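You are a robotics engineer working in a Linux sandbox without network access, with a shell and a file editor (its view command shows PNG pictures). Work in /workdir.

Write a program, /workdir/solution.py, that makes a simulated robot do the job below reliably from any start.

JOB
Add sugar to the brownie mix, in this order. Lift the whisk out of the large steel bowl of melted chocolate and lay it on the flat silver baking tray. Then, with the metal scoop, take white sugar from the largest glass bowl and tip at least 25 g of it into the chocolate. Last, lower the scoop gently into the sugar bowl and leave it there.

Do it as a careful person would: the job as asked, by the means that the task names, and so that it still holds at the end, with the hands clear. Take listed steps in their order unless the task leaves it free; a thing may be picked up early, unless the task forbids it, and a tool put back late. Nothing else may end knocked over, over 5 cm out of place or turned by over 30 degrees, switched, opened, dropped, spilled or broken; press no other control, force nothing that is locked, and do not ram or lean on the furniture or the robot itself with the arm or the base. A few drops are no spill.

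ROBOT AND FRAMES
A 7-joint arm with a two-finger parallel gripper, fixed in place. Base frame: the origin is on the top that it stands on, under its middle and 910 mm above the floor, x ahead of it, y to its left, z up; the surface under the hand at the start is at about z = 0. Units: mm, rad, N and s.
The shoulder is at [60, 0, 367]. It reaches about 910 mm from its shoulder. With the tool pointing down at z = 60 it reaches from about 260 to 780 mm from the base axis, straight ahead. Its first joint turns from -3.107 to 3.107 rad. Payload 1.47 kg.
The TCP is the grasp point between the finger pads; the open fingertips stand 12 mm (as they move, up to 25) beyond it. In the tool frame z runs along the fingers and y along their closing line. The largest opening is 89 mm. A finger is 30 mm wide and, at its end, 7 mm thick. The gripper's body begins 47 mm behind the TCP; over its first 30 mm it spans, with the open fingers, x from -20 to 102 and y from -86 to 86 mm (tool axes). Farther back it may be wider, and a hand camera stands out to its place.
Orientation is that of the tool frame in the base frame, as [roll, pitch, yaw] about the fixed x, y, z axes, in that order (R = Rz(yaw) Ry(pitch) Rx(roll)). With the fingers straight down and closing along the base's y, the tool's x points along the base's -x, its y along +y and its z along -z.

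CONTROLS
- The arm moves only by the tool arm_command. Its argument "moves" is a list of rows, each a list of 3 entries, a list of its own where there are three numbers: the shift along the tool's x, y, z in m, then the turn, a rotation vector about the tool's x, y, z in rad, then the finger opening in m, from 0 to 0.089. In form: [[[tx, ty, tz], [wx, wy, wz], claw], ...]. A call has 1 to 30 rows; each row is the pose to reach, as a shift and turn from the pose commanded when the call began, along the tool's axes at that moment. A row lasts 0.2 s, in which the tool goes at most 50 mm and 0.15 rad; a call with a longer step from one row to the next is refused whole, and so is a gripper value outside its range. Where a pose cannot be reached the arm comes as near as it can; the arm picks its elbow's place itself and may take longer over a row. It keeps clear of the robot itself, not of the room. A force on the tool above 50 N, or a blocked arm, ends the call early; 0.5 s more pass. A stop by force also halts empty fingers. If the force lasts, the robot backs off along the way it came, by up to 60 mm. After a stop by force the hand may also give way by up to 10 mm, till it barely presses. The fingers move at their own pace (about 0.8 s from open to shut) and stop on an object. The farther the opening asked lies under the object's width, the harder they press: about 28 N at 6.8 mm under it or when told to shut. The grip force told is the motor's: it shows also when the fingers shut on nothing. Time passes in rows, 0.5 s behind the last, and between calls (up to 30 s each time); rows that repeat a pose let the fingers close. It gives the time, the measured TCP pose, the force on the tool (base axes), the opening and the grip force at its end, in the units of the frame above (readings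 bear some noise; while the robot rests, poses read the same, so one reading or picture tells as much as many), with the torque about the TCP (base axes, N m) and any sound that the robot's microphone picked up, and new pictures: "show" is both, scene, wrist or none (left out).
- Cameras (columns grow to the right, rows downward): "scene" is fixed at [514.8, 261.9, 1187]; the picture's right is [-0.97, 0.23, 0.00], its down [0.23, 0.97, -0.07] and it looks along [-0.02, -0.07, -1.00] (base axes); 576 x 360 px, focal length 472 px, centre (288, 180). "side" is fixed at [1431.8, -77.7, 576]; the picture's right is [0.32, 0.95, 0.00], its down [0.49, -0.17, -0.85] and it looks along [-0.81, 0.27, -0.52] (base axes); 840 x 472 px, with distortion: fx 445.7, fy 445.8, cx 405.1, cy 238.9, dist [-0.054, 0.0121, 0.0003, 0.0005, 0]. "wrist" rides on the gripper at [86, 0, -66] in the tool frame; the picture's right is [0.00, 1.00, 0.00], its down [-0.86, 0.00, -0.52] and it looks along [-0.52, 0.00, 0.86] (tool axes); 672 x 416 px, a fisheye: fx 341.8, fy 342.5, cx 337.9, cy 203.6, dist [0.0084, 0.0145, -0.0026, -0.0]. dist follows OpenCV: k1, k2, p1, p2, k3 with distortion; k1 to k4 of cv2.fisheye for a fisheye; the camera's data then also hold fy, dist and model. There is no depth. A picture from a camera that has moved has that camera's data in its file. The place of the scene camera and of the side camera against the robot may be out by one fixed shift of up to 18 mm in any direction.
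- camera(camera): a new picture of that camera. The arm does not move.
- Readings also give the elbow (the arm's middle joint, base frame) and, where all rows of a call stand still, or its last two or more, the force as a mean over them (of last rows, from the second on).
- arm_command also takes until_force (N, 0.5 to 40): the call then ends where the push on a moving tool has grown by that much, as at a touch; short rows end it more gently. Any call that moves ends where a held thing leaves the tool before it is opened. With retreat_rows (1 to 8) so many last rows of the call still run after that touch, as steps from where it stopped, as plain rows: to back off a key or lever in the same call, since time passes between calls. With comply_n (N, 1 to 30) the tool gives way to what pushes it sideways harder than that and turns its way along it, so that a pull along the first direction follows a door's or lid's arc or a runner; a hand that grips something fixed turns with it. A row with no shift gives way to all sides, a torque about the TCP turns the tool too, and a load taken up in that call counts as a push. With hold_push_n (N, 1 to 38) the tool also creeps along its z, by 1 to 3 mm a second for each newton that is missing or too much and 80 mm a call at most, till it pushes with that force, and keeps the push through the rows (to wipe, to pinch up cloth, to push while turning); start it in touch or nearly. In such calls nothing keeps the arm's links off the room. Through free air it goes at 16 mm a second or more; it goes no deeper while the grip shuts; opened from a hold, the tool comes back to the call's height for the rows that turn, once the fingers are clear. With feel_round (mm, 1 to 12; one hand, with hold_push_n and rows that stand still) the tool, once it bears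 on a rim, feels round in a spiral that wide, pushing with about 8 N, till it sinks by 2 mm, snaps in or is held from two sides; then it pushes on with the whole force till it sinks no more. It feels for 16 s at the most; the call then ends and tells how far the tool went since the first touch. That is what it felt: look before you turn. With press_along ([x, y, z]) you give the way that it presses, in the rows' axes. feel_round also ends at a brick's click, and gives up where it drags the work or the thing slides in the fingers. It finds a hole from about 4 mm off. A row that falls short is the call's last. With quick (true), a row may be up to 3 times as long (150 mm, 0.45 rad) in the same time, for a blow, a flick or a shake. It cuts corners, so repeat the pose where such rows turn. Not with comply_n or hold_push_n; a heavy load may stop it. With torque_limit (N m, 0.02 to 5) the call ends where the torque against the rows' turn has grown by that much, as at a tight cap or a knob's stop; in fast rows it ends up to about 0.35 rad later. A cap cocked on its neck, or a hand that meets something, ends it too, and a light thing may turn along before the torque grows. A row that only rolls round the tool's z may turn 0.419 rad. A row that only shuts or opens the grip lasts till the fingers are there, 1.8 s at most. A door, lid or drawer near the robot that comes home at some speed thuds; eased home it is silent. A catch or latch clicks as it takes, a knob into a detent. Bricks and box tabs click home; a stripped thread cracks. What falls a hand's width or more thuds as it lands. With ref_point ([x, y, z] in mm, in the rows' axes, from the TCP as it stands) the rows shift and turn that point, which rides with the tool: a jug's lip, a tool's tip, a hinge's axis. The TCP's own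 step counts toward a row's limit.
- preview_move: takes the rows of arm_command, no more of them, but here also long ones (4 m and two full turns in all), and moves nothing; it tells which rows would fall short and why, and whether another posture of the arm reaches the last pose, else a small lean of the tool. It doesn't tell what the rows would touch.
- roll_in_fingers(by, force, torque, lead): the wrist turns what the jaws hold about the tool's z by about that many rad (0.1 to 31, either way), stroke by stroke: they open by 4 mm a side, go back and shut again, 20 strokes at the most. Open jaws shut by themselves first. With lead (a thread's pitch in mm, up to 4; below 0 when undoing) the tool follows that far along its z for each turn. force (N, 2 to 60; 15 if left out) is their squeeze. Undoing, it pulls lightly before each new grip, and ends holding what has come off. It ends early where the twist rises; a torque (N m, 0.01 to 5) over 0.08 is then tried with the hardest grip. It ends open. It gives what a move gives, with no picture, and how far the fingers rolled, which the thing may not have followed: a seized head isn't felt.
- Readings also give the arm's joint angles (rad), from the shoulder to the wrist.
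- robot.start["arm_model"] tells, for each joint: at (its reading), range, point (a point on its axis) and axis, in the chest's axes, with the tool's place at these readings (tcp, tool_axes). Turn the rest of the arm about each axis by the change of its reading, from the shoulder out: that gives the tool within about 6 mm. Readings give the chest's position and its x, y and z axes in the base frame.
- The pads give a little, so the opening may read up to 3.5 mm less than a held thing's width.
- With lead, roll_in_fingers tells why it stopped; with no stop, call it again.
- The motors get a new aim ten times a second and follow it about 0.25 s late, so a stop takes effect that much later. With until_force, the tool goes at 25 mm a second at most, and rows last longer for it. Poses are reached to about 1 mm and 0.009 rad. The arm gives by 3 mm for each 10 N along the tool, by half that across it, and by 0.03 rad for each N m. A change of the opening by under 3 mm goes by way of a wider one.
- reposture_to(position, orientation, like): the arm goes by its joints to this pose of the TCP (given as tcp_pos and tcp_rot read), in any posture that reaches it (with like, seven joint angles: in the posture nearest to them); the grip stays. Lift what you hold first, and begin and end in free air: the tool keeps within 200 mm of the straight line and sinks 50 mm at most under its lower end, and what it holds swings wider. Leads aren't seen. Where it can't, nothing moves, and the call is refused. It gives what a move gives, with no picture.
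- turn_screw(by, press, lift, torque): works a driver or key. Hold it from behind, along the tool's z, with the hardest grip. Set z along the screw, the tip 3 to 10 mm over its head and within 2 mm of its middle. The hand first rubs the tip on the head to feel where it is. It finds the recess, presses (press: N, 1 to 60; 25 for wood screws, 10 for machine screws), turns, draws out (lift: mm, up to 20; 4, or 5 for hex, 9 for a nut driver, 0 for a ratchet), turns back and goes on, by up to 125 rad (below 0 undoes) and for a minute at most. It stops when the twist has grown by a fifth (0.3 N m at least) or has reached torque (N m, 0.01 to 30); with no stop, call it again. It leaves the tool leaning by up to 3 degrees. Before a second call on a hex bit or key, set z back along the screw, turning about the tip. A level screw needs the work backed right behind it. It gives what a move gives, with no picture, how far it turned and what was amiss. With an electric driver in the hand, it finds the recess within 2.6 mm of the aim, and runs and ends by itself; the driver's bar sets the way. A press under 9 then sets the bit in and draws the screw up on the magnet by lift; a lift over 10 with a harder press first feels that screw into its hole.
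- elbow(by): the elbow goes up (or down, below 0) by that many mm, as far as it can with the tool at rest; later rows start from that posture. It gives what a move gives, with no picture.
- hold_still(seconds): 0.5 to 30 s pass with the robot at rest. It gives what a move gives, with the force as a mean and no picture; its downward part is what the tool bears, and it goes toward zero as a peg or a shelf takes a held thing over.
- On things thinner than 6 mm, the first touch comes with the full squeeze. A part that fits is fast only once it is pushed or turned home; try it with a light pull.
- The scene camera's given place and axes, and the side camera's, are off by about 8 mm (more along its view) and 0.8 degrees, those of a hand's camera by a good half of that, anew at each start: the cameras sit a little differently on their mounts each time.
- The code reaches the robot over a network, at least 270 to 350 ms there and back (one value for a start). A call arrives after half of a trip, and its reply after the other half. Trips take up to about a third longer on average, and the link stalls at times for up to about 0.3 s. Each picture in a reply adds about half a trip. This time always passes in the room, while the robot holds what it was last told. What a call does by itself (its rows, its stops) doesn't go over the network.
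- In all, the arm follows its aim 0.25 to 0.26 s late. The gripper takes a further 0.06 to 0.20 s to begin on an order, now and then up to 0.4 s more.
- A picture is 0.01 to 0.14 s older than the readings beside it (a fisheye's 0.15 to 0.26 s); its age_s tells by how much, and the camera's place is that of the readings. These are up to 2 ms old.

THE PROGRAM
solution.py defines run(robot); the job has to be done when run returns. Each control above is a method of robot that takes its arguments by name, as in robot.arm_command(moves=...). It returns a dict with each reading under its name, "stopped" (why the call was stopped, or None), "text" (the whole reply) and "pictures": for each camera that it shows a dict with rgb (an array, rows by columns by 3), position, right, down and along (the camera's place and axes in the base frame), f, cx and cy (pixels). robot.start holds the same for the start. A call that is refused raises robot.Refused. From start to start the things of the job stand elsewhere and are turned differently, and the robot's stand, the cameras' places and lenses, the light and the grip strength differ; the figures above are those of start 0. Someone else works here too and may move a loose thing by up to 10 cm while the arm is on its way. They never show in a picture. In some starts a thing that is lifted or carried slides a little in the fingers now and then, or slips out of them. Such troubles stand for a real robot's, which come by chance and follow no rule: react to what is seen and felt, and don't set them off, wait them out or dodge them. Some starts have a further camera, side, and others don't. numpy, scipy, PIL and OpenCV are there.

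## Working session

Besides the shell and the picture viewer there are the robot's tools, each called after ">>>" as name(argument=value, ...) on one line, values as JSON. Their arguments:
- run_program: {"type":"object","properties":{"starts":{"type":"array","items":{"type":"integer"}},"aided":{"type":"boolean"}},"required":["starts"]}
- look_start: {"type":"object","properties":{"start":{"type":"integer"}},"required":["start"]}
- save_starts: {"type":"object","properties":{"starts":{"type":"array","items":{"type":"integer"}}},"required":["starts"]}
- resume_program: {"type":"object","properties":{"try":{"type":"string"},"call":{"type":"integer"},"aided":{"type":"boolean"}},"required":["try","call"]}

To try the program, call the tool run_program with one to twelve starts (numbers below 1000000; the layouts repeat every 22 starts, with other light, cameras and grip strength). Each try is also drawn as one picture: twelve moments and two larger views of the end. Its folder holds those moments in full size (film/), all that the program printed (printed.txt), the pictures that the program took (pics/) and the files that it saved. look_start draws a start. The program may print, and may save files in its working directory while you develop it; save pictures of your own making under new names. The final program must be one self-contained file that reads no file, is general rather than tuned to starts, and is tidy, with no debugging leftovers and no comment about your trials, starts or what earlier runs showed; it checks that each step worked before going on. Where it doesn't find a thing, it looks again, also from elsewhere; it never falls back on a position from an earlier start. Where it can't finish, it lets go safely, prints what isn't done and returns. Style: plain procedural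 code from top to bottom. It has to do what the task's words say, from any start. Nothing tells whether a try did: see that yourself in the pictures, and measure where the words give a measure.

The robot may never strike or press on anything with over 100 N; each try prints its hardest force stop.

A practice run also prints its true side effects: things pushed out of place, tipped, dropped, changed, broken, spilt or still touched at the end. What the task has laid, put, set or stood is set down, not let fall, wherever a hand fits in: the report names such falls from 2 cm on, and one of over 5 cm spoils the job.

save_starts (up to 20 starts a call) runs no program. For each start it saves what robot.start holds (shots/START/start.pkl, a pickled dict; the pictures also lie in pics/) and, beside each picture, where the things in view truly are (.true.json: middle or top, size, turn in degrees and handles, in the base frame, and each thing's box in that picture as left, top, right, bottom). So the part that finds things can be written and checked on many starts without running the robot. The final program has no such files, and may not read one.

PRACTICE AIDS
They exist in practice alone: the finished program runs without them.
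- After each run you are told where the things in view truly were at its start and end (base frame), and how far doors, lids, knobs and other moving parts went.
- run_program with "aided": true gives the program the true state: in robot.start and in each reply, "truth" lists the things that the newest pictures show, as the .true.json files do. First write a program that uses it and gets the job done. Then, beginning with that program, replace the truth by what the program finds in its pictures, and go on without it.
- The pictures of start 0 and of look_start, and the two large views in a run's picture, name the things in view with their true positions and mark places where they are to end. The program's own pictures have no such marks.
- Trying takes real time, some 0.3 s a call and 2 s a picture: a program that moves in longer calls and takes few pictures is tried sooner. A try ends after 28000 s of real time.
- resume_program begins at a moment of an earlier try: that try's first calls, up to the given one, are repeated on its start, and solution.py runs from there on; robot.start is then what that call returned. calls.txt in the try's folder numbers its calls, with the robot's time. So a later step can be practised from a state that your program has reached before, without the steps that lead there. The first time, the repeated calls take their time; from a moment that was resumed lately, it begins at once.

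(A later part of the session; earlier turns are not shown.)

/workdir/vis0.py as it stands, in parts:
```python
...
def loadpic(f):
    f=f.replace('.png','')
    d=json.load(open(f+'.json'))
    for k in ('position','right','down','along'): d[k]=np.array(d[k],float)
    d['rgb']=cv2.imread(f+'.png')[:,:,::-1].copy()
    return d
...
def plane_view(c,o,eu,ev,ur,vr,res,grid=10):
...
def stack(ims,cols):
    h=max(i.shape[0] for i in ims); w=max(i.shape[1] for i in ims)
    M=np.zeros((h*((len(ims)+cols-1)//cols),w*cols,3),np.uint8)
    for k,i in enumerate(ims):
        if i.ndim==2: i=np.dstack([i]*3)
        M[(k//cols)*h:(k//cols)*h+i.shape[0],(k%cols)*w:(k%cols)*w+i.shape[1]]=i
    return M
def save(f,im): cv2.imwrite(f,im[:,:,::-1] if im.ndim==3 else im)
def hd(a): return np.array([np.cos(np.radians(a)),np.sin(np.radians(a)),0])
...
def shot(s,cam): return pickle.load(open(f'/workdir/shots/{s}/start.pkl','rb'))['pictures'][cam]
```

View /workdir/pics/a.png

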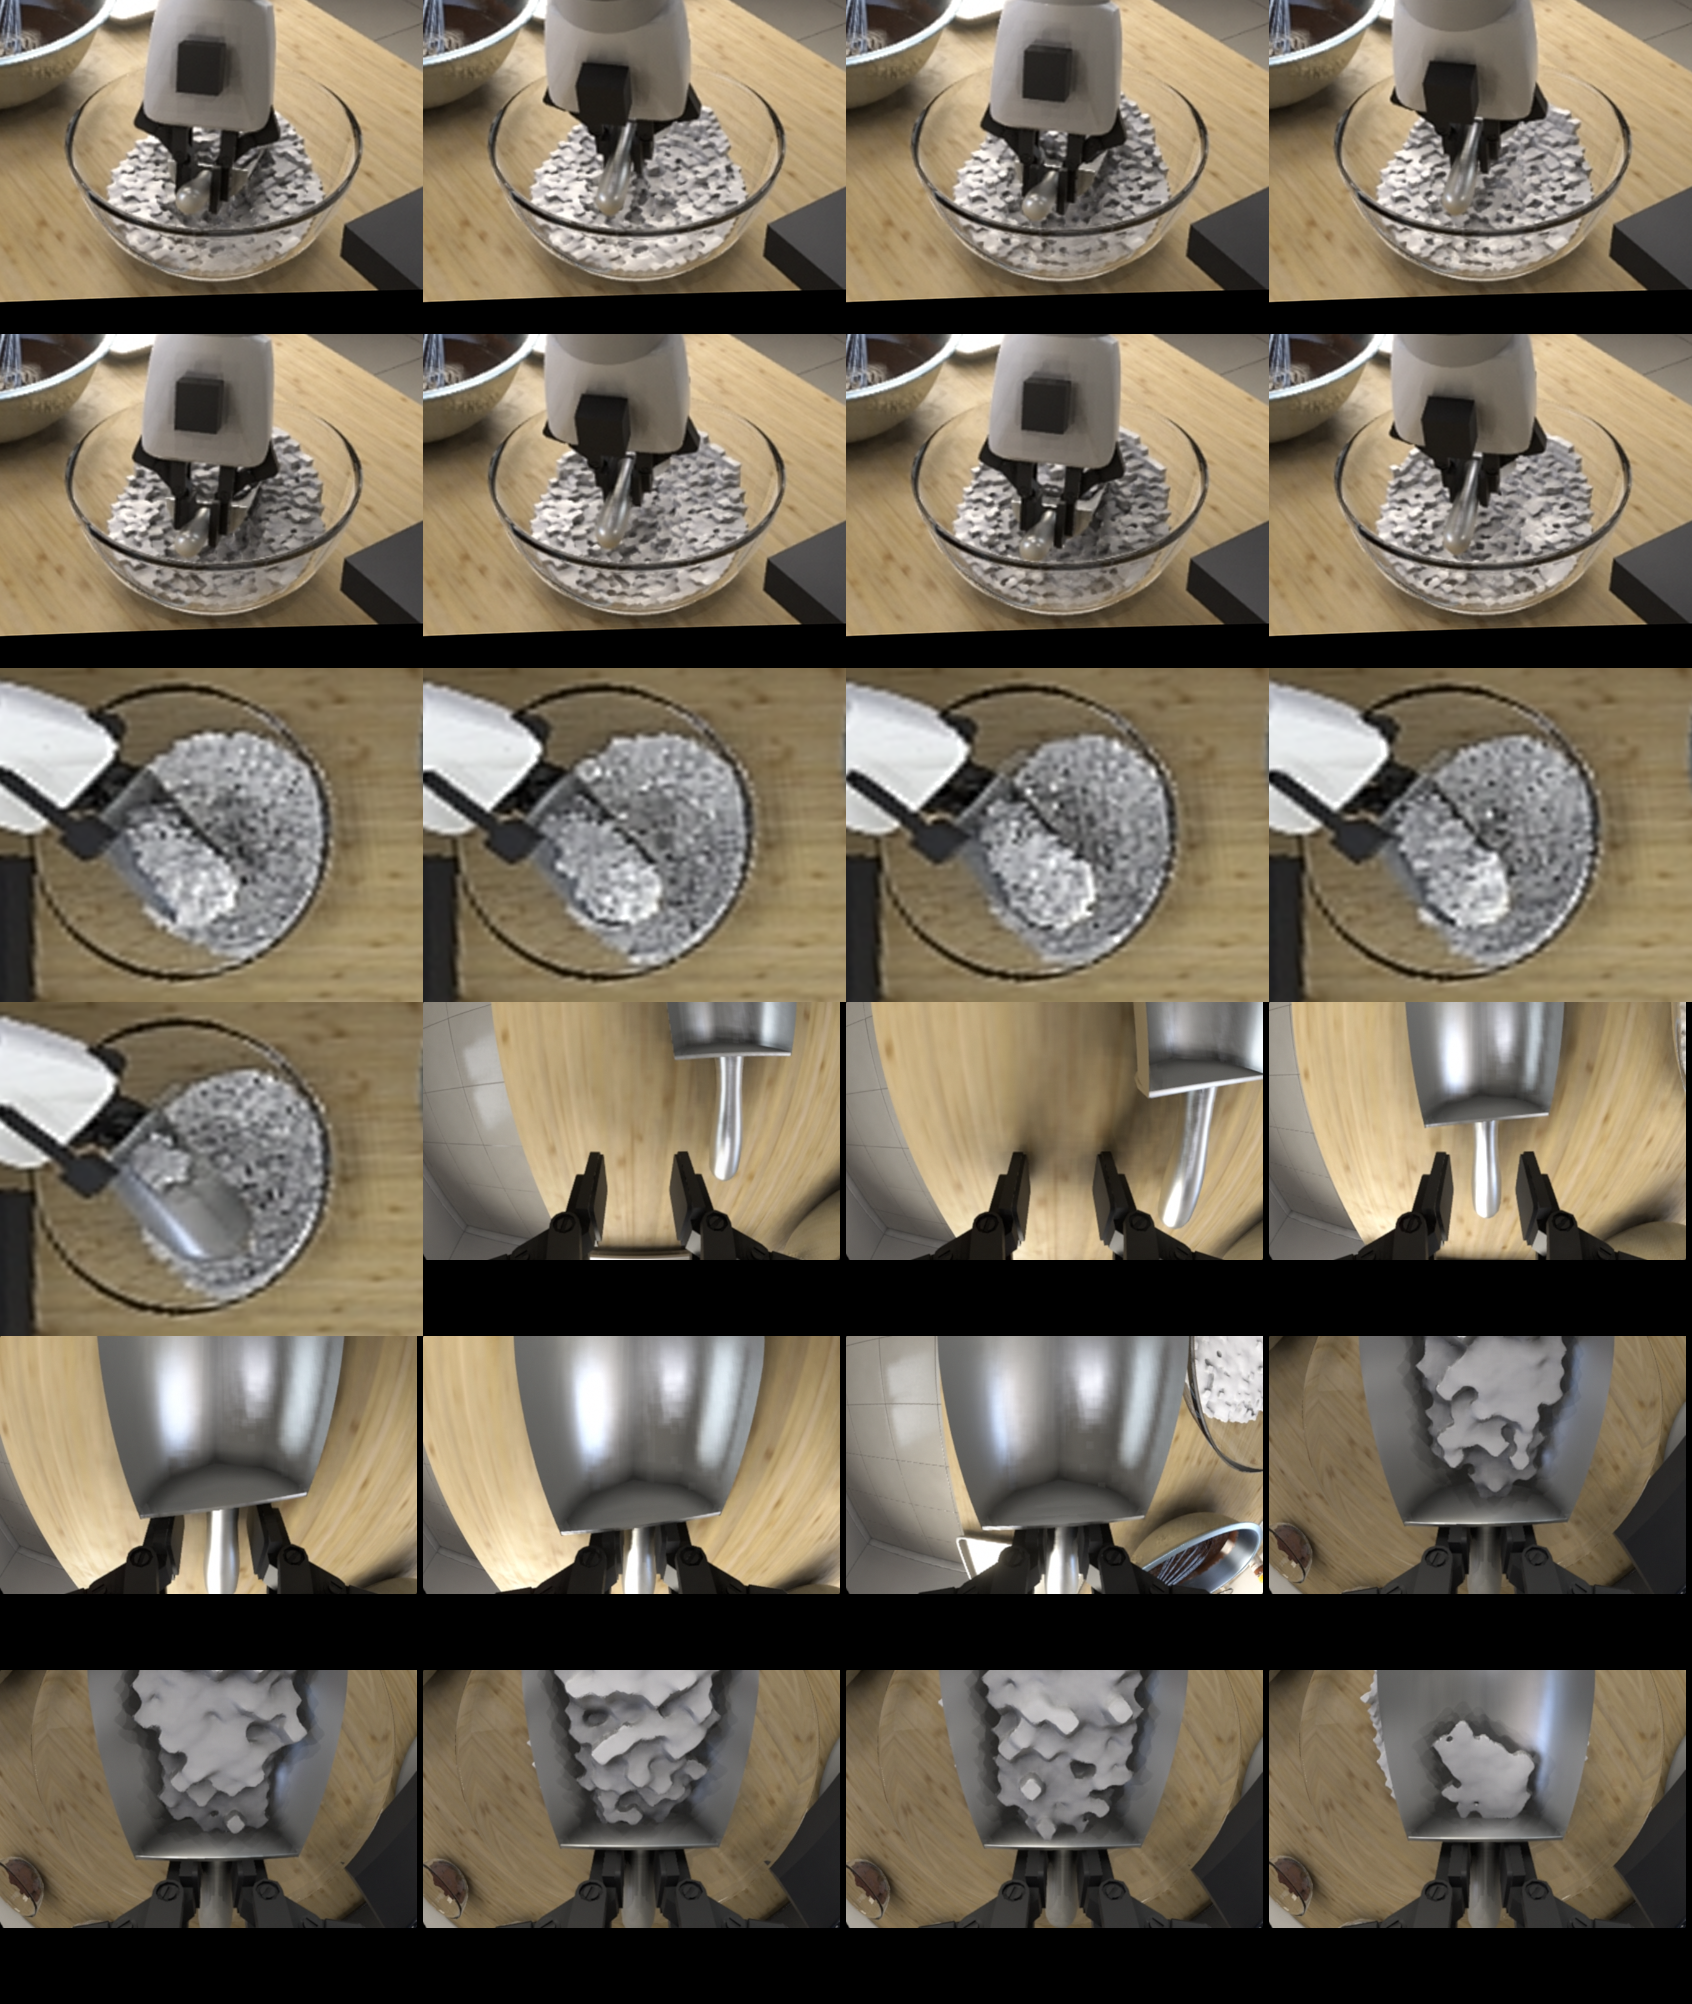

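```bash
cd /workdir; python3 - <<'E'
from vis0 import *
import glob
fs=sorted(glob.glob('runs/008_start4/pics/*scene.png')); fd=sorted(glob.glob('runs/008_start4/pics/*side.png'))
ims=[plane_view(loadpic(f),[330,200,0],hd(0),hd(90),(-300,300),(-300,300),.8,grid=0) for f in (fs[0],fs[-1])]
ims+=[loadpic(f)['rgb'] for f in (fd[0],fd[-1])]
save('pics/a.png',stack(ims,2))
E
```

```text
(no output)
```

View /workdir/pics/a.png

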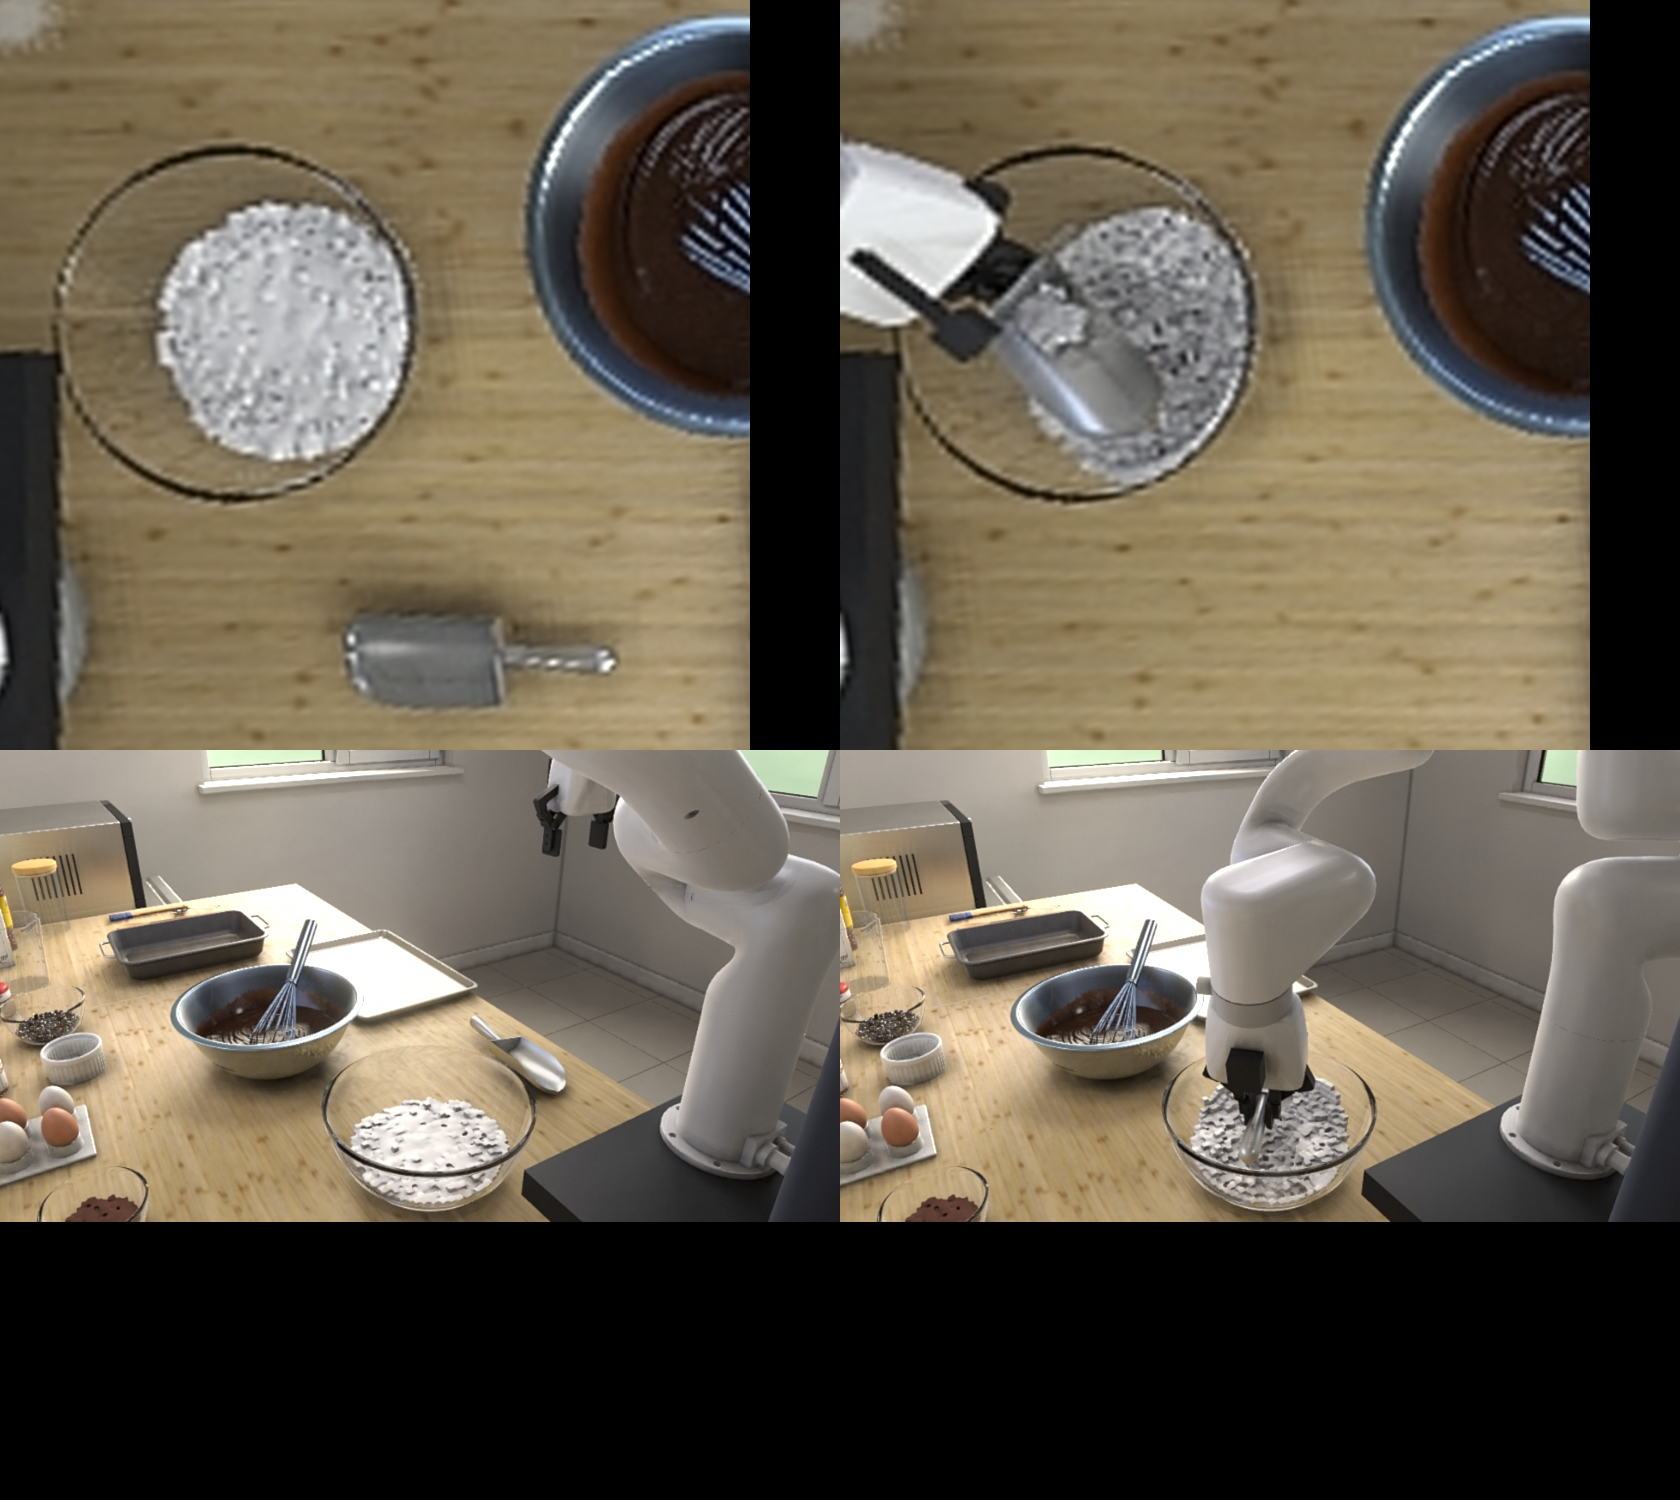

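```bash
cd /workdir; python3 - <<'E'
from vis0 import *
ims=[];acc=[]
for s in range(40):
    c=shot(s,'wrist'); acc.append(c['rgb'].astype(float))
    if s<16: ims.append(np.hstack([c['rgb'][245:375,130:240],c['rgb'][245:375,435:545]]))
M=cv2.resize(stack(ims,4),None,fx=2,fy=2,interpolation=cv2.INTER_CUBIC)
M=(255*(M/255.)**.7).astype(np.uint8)
save('pics/a.png',M)
save('pics/b.png',stack([cv2.resize(shot(s,'wrist')['rgb'],None,fx=.53,fy=.53,interpolation=cv2.INTER_AREA) for s in range(20,40)],5))
E
```

```text
(no output)
```

View /workdir/pics/a.png

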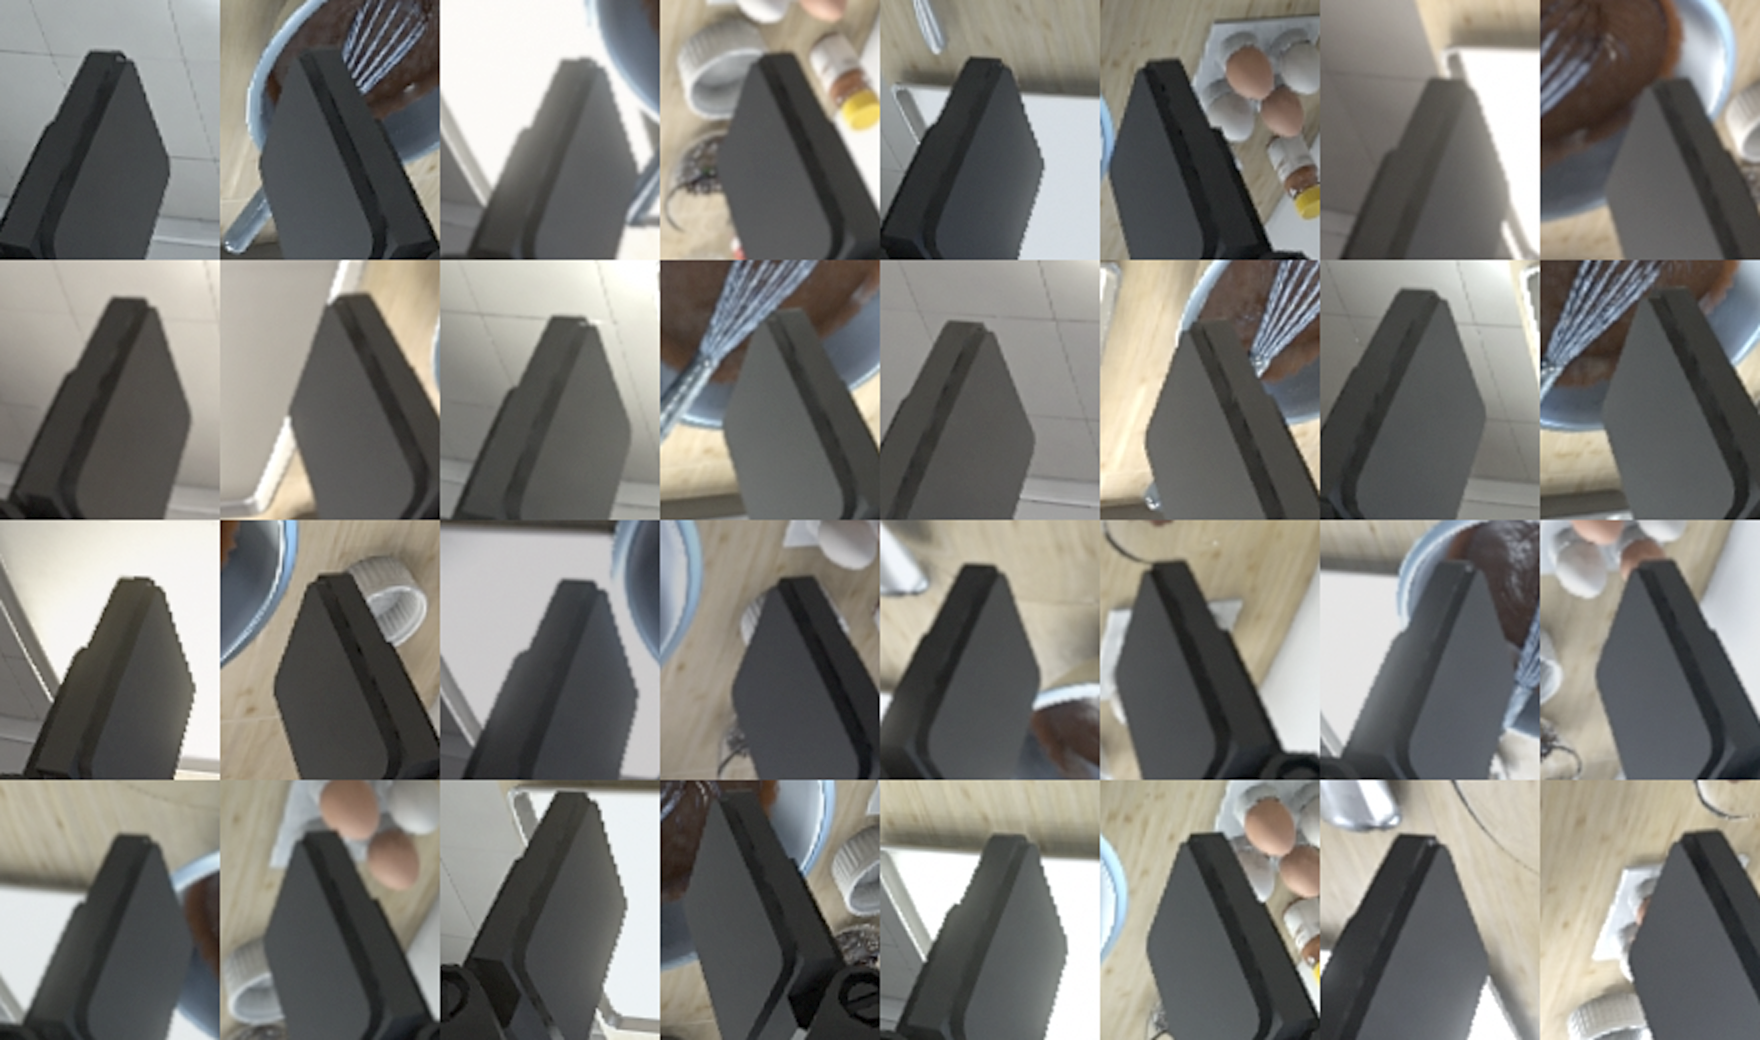

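View /workdir/pics/b.png

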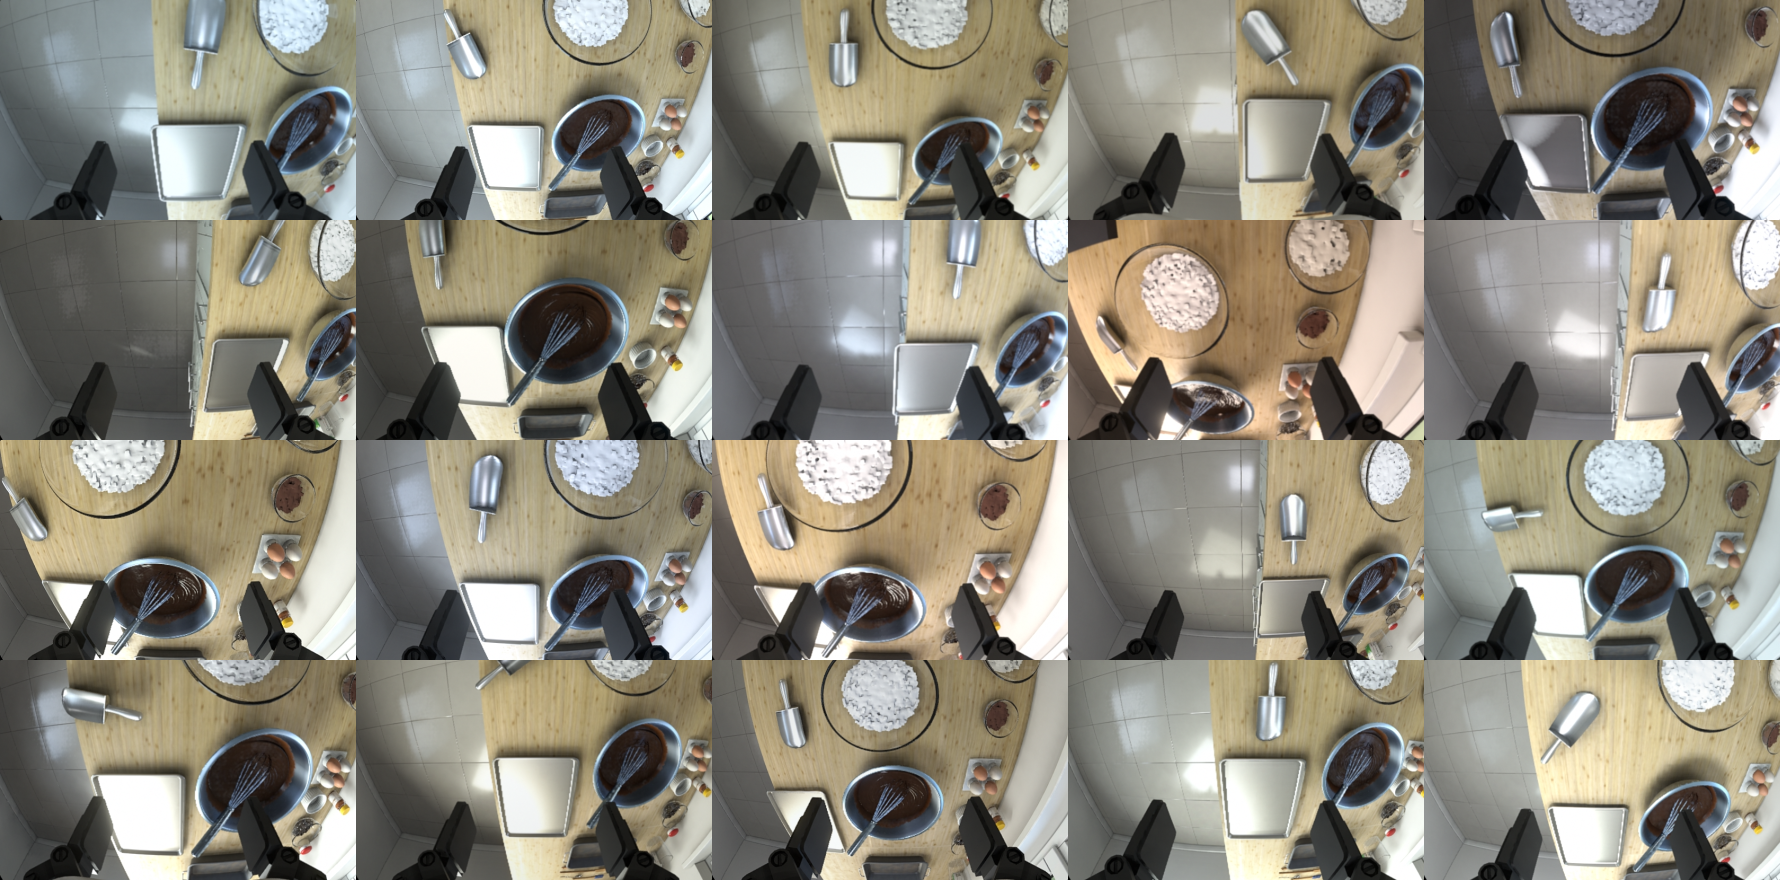

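```bash
cd /workdir; ls -la; ls runs shots | head -80; cat base.py
```

```text
total 76
drwxr-xr-x  6 agent agent 4096 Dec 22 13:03 .
drwxr-xr-x 22 root  root  4096 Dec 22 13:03 ..
-rw-r--r--  1 agent agent 4501 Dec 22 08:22 base.py
-rw-r--r--  1 agent agent 1298 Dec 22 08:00 e1.py
-rw-r--r--  1 agent agent 2104 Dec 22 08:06 e2.py
-rw-r--r--  1 agent agent 2072 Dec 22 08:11 e3.py
-rw-r--r--  1 agent agent 2869 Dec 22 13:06 e4.py
-rw-r--r--  1 agent agent  792 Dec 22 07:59 kin.py
-rw-r--r--  1 agent agent  869 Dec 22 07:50 lst.py
-rw-r--r--  1 agent agent  529 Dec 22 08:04 mont.py
drwxr-xr-x  2 agent agent 4096 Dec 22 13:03 pics
-rw-r--r--  1 agent agent  877 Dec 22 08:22 reach.py
drwxr-xr-x  9 agent agent 4096 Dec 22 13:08 runs
drwxr-xr-x 42 agent agent 4096 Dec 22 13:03 shots
-rw-r--r--  1 agent agent 7370 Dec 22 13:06 solution.py
drwxr-xr-x  3 agent agent 4096 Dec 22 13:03 start0
-rw-r--r--  1 agent agent 2504 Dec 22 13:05 vis0.py
runs:
003_start0
004_start0
005_start0
006_start1
006_start3
007_start3
008_start4

shots:
0
1
10
11
12
13
14
15
16
17
18
19
2
20
21
22
23
24
25
26
27
28
29
3
30
31
32
33
34
35
36
37
38
39
4
5
6
7
8
9
import numpy as np, cv2, json, pickle
from scipy.spatial.transform import Rotation as Rot
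np.set_printoptions(precision=2,suppress=True,linewidth=170)
S={}
UP=np.array([0,0,1.])
def unit(v): v=np.asarray(v,float); return v/np.linalg.norm(v)
def rot(axis,a): return Rot.from_rotvec(unit(axis)*a).as_matrix()
def heading(a): return np.array([np.cos(a),np.sin(a),0.])
def frame(x,z):
    z=unit(z); x=unit(x-z*(x@z)); return np.column_stack([x,np.cross(z,x),z])
def init(robot):
    S['robot']=robot; S['r']=robot.start; S['claw']=robot.start['opening'] if robot.start['opening']>85 else 0
    S['claw']=min(S['claw'],89)
    d=robot.start if 'arm_model' in robot.start else pickle.load(open('/workdir/shots/0/start.pkl','rb'))
    m=d['arm_model']; c=np.array(d['chest position'])
    ax=np.array(m['axis']); ax/=np.linalg.norm(ax,axis=1)[:,None]
    S['arm']=dict(at=np.array(m['at']),rng=np.array(m['range']),pt=np.array(m['point'])+c,ax=ax,p=np.array(m['tcp'])+c,R=np.array(m['tool_axes']).T)
def fk(q):
    a=S['arm']; R=np.eye(3); t=np.zeros(3); P=[];A=[]
    turns=Rot.from_rotvec(a['ax']*(q-a['at'])[:,None]).as_matrix()
    for Ri,pt,ax in zip(turns,a['pt'],a['ax']):
        P.append(R@pt+t); A.append(R@ax)
        t=t+R@(pt-Ri@pt); R=R@Ri
    return R@a['p']+t,R@a['R'],np.array(P),np.array(A)
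def ik(p,R,seed,iters=80):
    q=np.array(seed,float); lo,hi=S['arm']['rng'].T
    for k in range(iters):
        pp,RR,P,A=fk(q)
        e=np.r_[(p-pp)/300,Rot.from_matrix(R@RR.T).as_rotvec()]
        J=np.vstack([np.cross(A,pp-P).T/300,A.T])
        Ji=J.T@np.linalg.inv(J@J.T+1e-3*np.eye(6))
        pull=np.zeros(7); pull[2]=-.3*q[2]
        pull-=np.maximum(q-hi+.35,0)+np.minimum(q-lo-.35,0)
        dq=Ji@e+((np.eye(7)-Ji@J)@pull if k<iters-15 else 0)
        q=np.clip(q+dq/max(1,np.abs(dq).max()/.3),lo+.03,hi-.03)
    return q,np.linalg.norm(e)*300
def posture(p,R):
    best=None
    q1=np.arctan2(p[1],p[0]-60); d=q1-np.arctan2(R[1,0],R[0,0]); d=(d+np.pi)%(2*np.pi)-np.pi
    for q7 in (d,d-np.sign(d)*2*np.pi):
        if abs(q7)>3.8: continue
        q,e=ik(p,R,[q1,.2,0,2,0,1,np.clip(q7,-2.8,2.8)])
        c=e+abs(q[2])+.3*abs(q[6])
        if best is None or c<best[0]: best=(c,q,e)
    return best[1],best[2]
def pose():
    r=S['r']; return np.array(r['tcp_pos'],float),Rot.from_euler('xyz',r['tcp_rot']).as_matrix()
def log(tag):
    r=S['r']; print(tag,'t=%.1f'%r['clock'],np.array(r['tcp_pos']),'F',r['wrist_force'],'T',r['wrist_torque'],'op',r['opening'],r['grasp_force'],'q',np.array(r['joint angles']),r['stopped'],r.get('sound',''))
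def repost(p,R):
    q,e=posture(p,R)
    S['r']=S['robot'].reposture_to(position=[float(v) for v in p],orientation=Rot.from_matrix(R).as_euler('xyz').tolist(),like=q.tolist())
def move(way,step=40,turn=.12,claw=None,hold=0,**kw):
    if claw is not None: S['claw']=claw
    p,R=pose(); seq=[]
    for p1,R1 in way:
        w=Rot.from_matrix(R.T@R1).as_rotvec()
        n=max(1,int(np.ceil(max(np.linalg.norm(p1-p)/step,np.linalg.norm(w)/turn))))
        for i in range(1,n+1): seq.append((p+(p1-p)*i/n,R@Rot.from_rotvec(w*i/n).as_matrix()))
        p,R=p1,R1
    seq+=[seq[-1]]*hold
    while seq:
        n=min(30,int(3/turn))
        part,seq=seq[:n],seq[n:]
        p,R=pose()
        rows=[[(R.T@(a-p)/1000).tolist(),Rot.from_matrix(R.T@B).as_rotvec().tolist(),S['claw']/1000] for a,B in part]
        S['r']=S['robot'].arm_command(moves=rows,**kw)
        if S['r']['stopped']: return False
        p,R=pose()
        if np.linalg.norm(p-part[-1][0])>8: print('SHORT',S['r']['text']); return False
    return True
def grip(w,n=5):
    S['claw']=w
    S['r']=S['robot'].arm_command(moves=[[[0,0,0],[0,0,0],w/1000]]*n)
def pic(cam):
    r=S['robot'].camera(camera=cam); S['truth']=r.get('truth'); return r['pictures'][cam]
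def still(t):
    S['r']=S['robot'].hold_still(seconds=t); return np.array(S['r']['wrist_force']),np.array(S['r']['wrist_torque'])
def thing(truth,name):
    return [t for t in truth if t['name']==name][0]
CAM_P=np.array([86,0,-66.5]); CAM_A=unit([-.5173,0,.8558])
def view_pose(target,dist,along,xhint):
    along=unit(along); y=unit(np.cross(along,xhint))
    R=np.column_stack([np.cross(y,along),y,along])@rot([0,1,0],np.arcsin(.5173))
    return np.asarray(target,float)-along*dist-R@CAM_P,R
import re
def weigh(t):
    still(t); return np.array(S['r']['mean force'])
d=np.radians
def transit(p,R,z=300):
    p0,R0=pose()
    if p0[2]<z-5: move([(np.r_[p0[:2],z],R0)])
    repost(np.r_[p[:2],max(p[2],z)],R)
```

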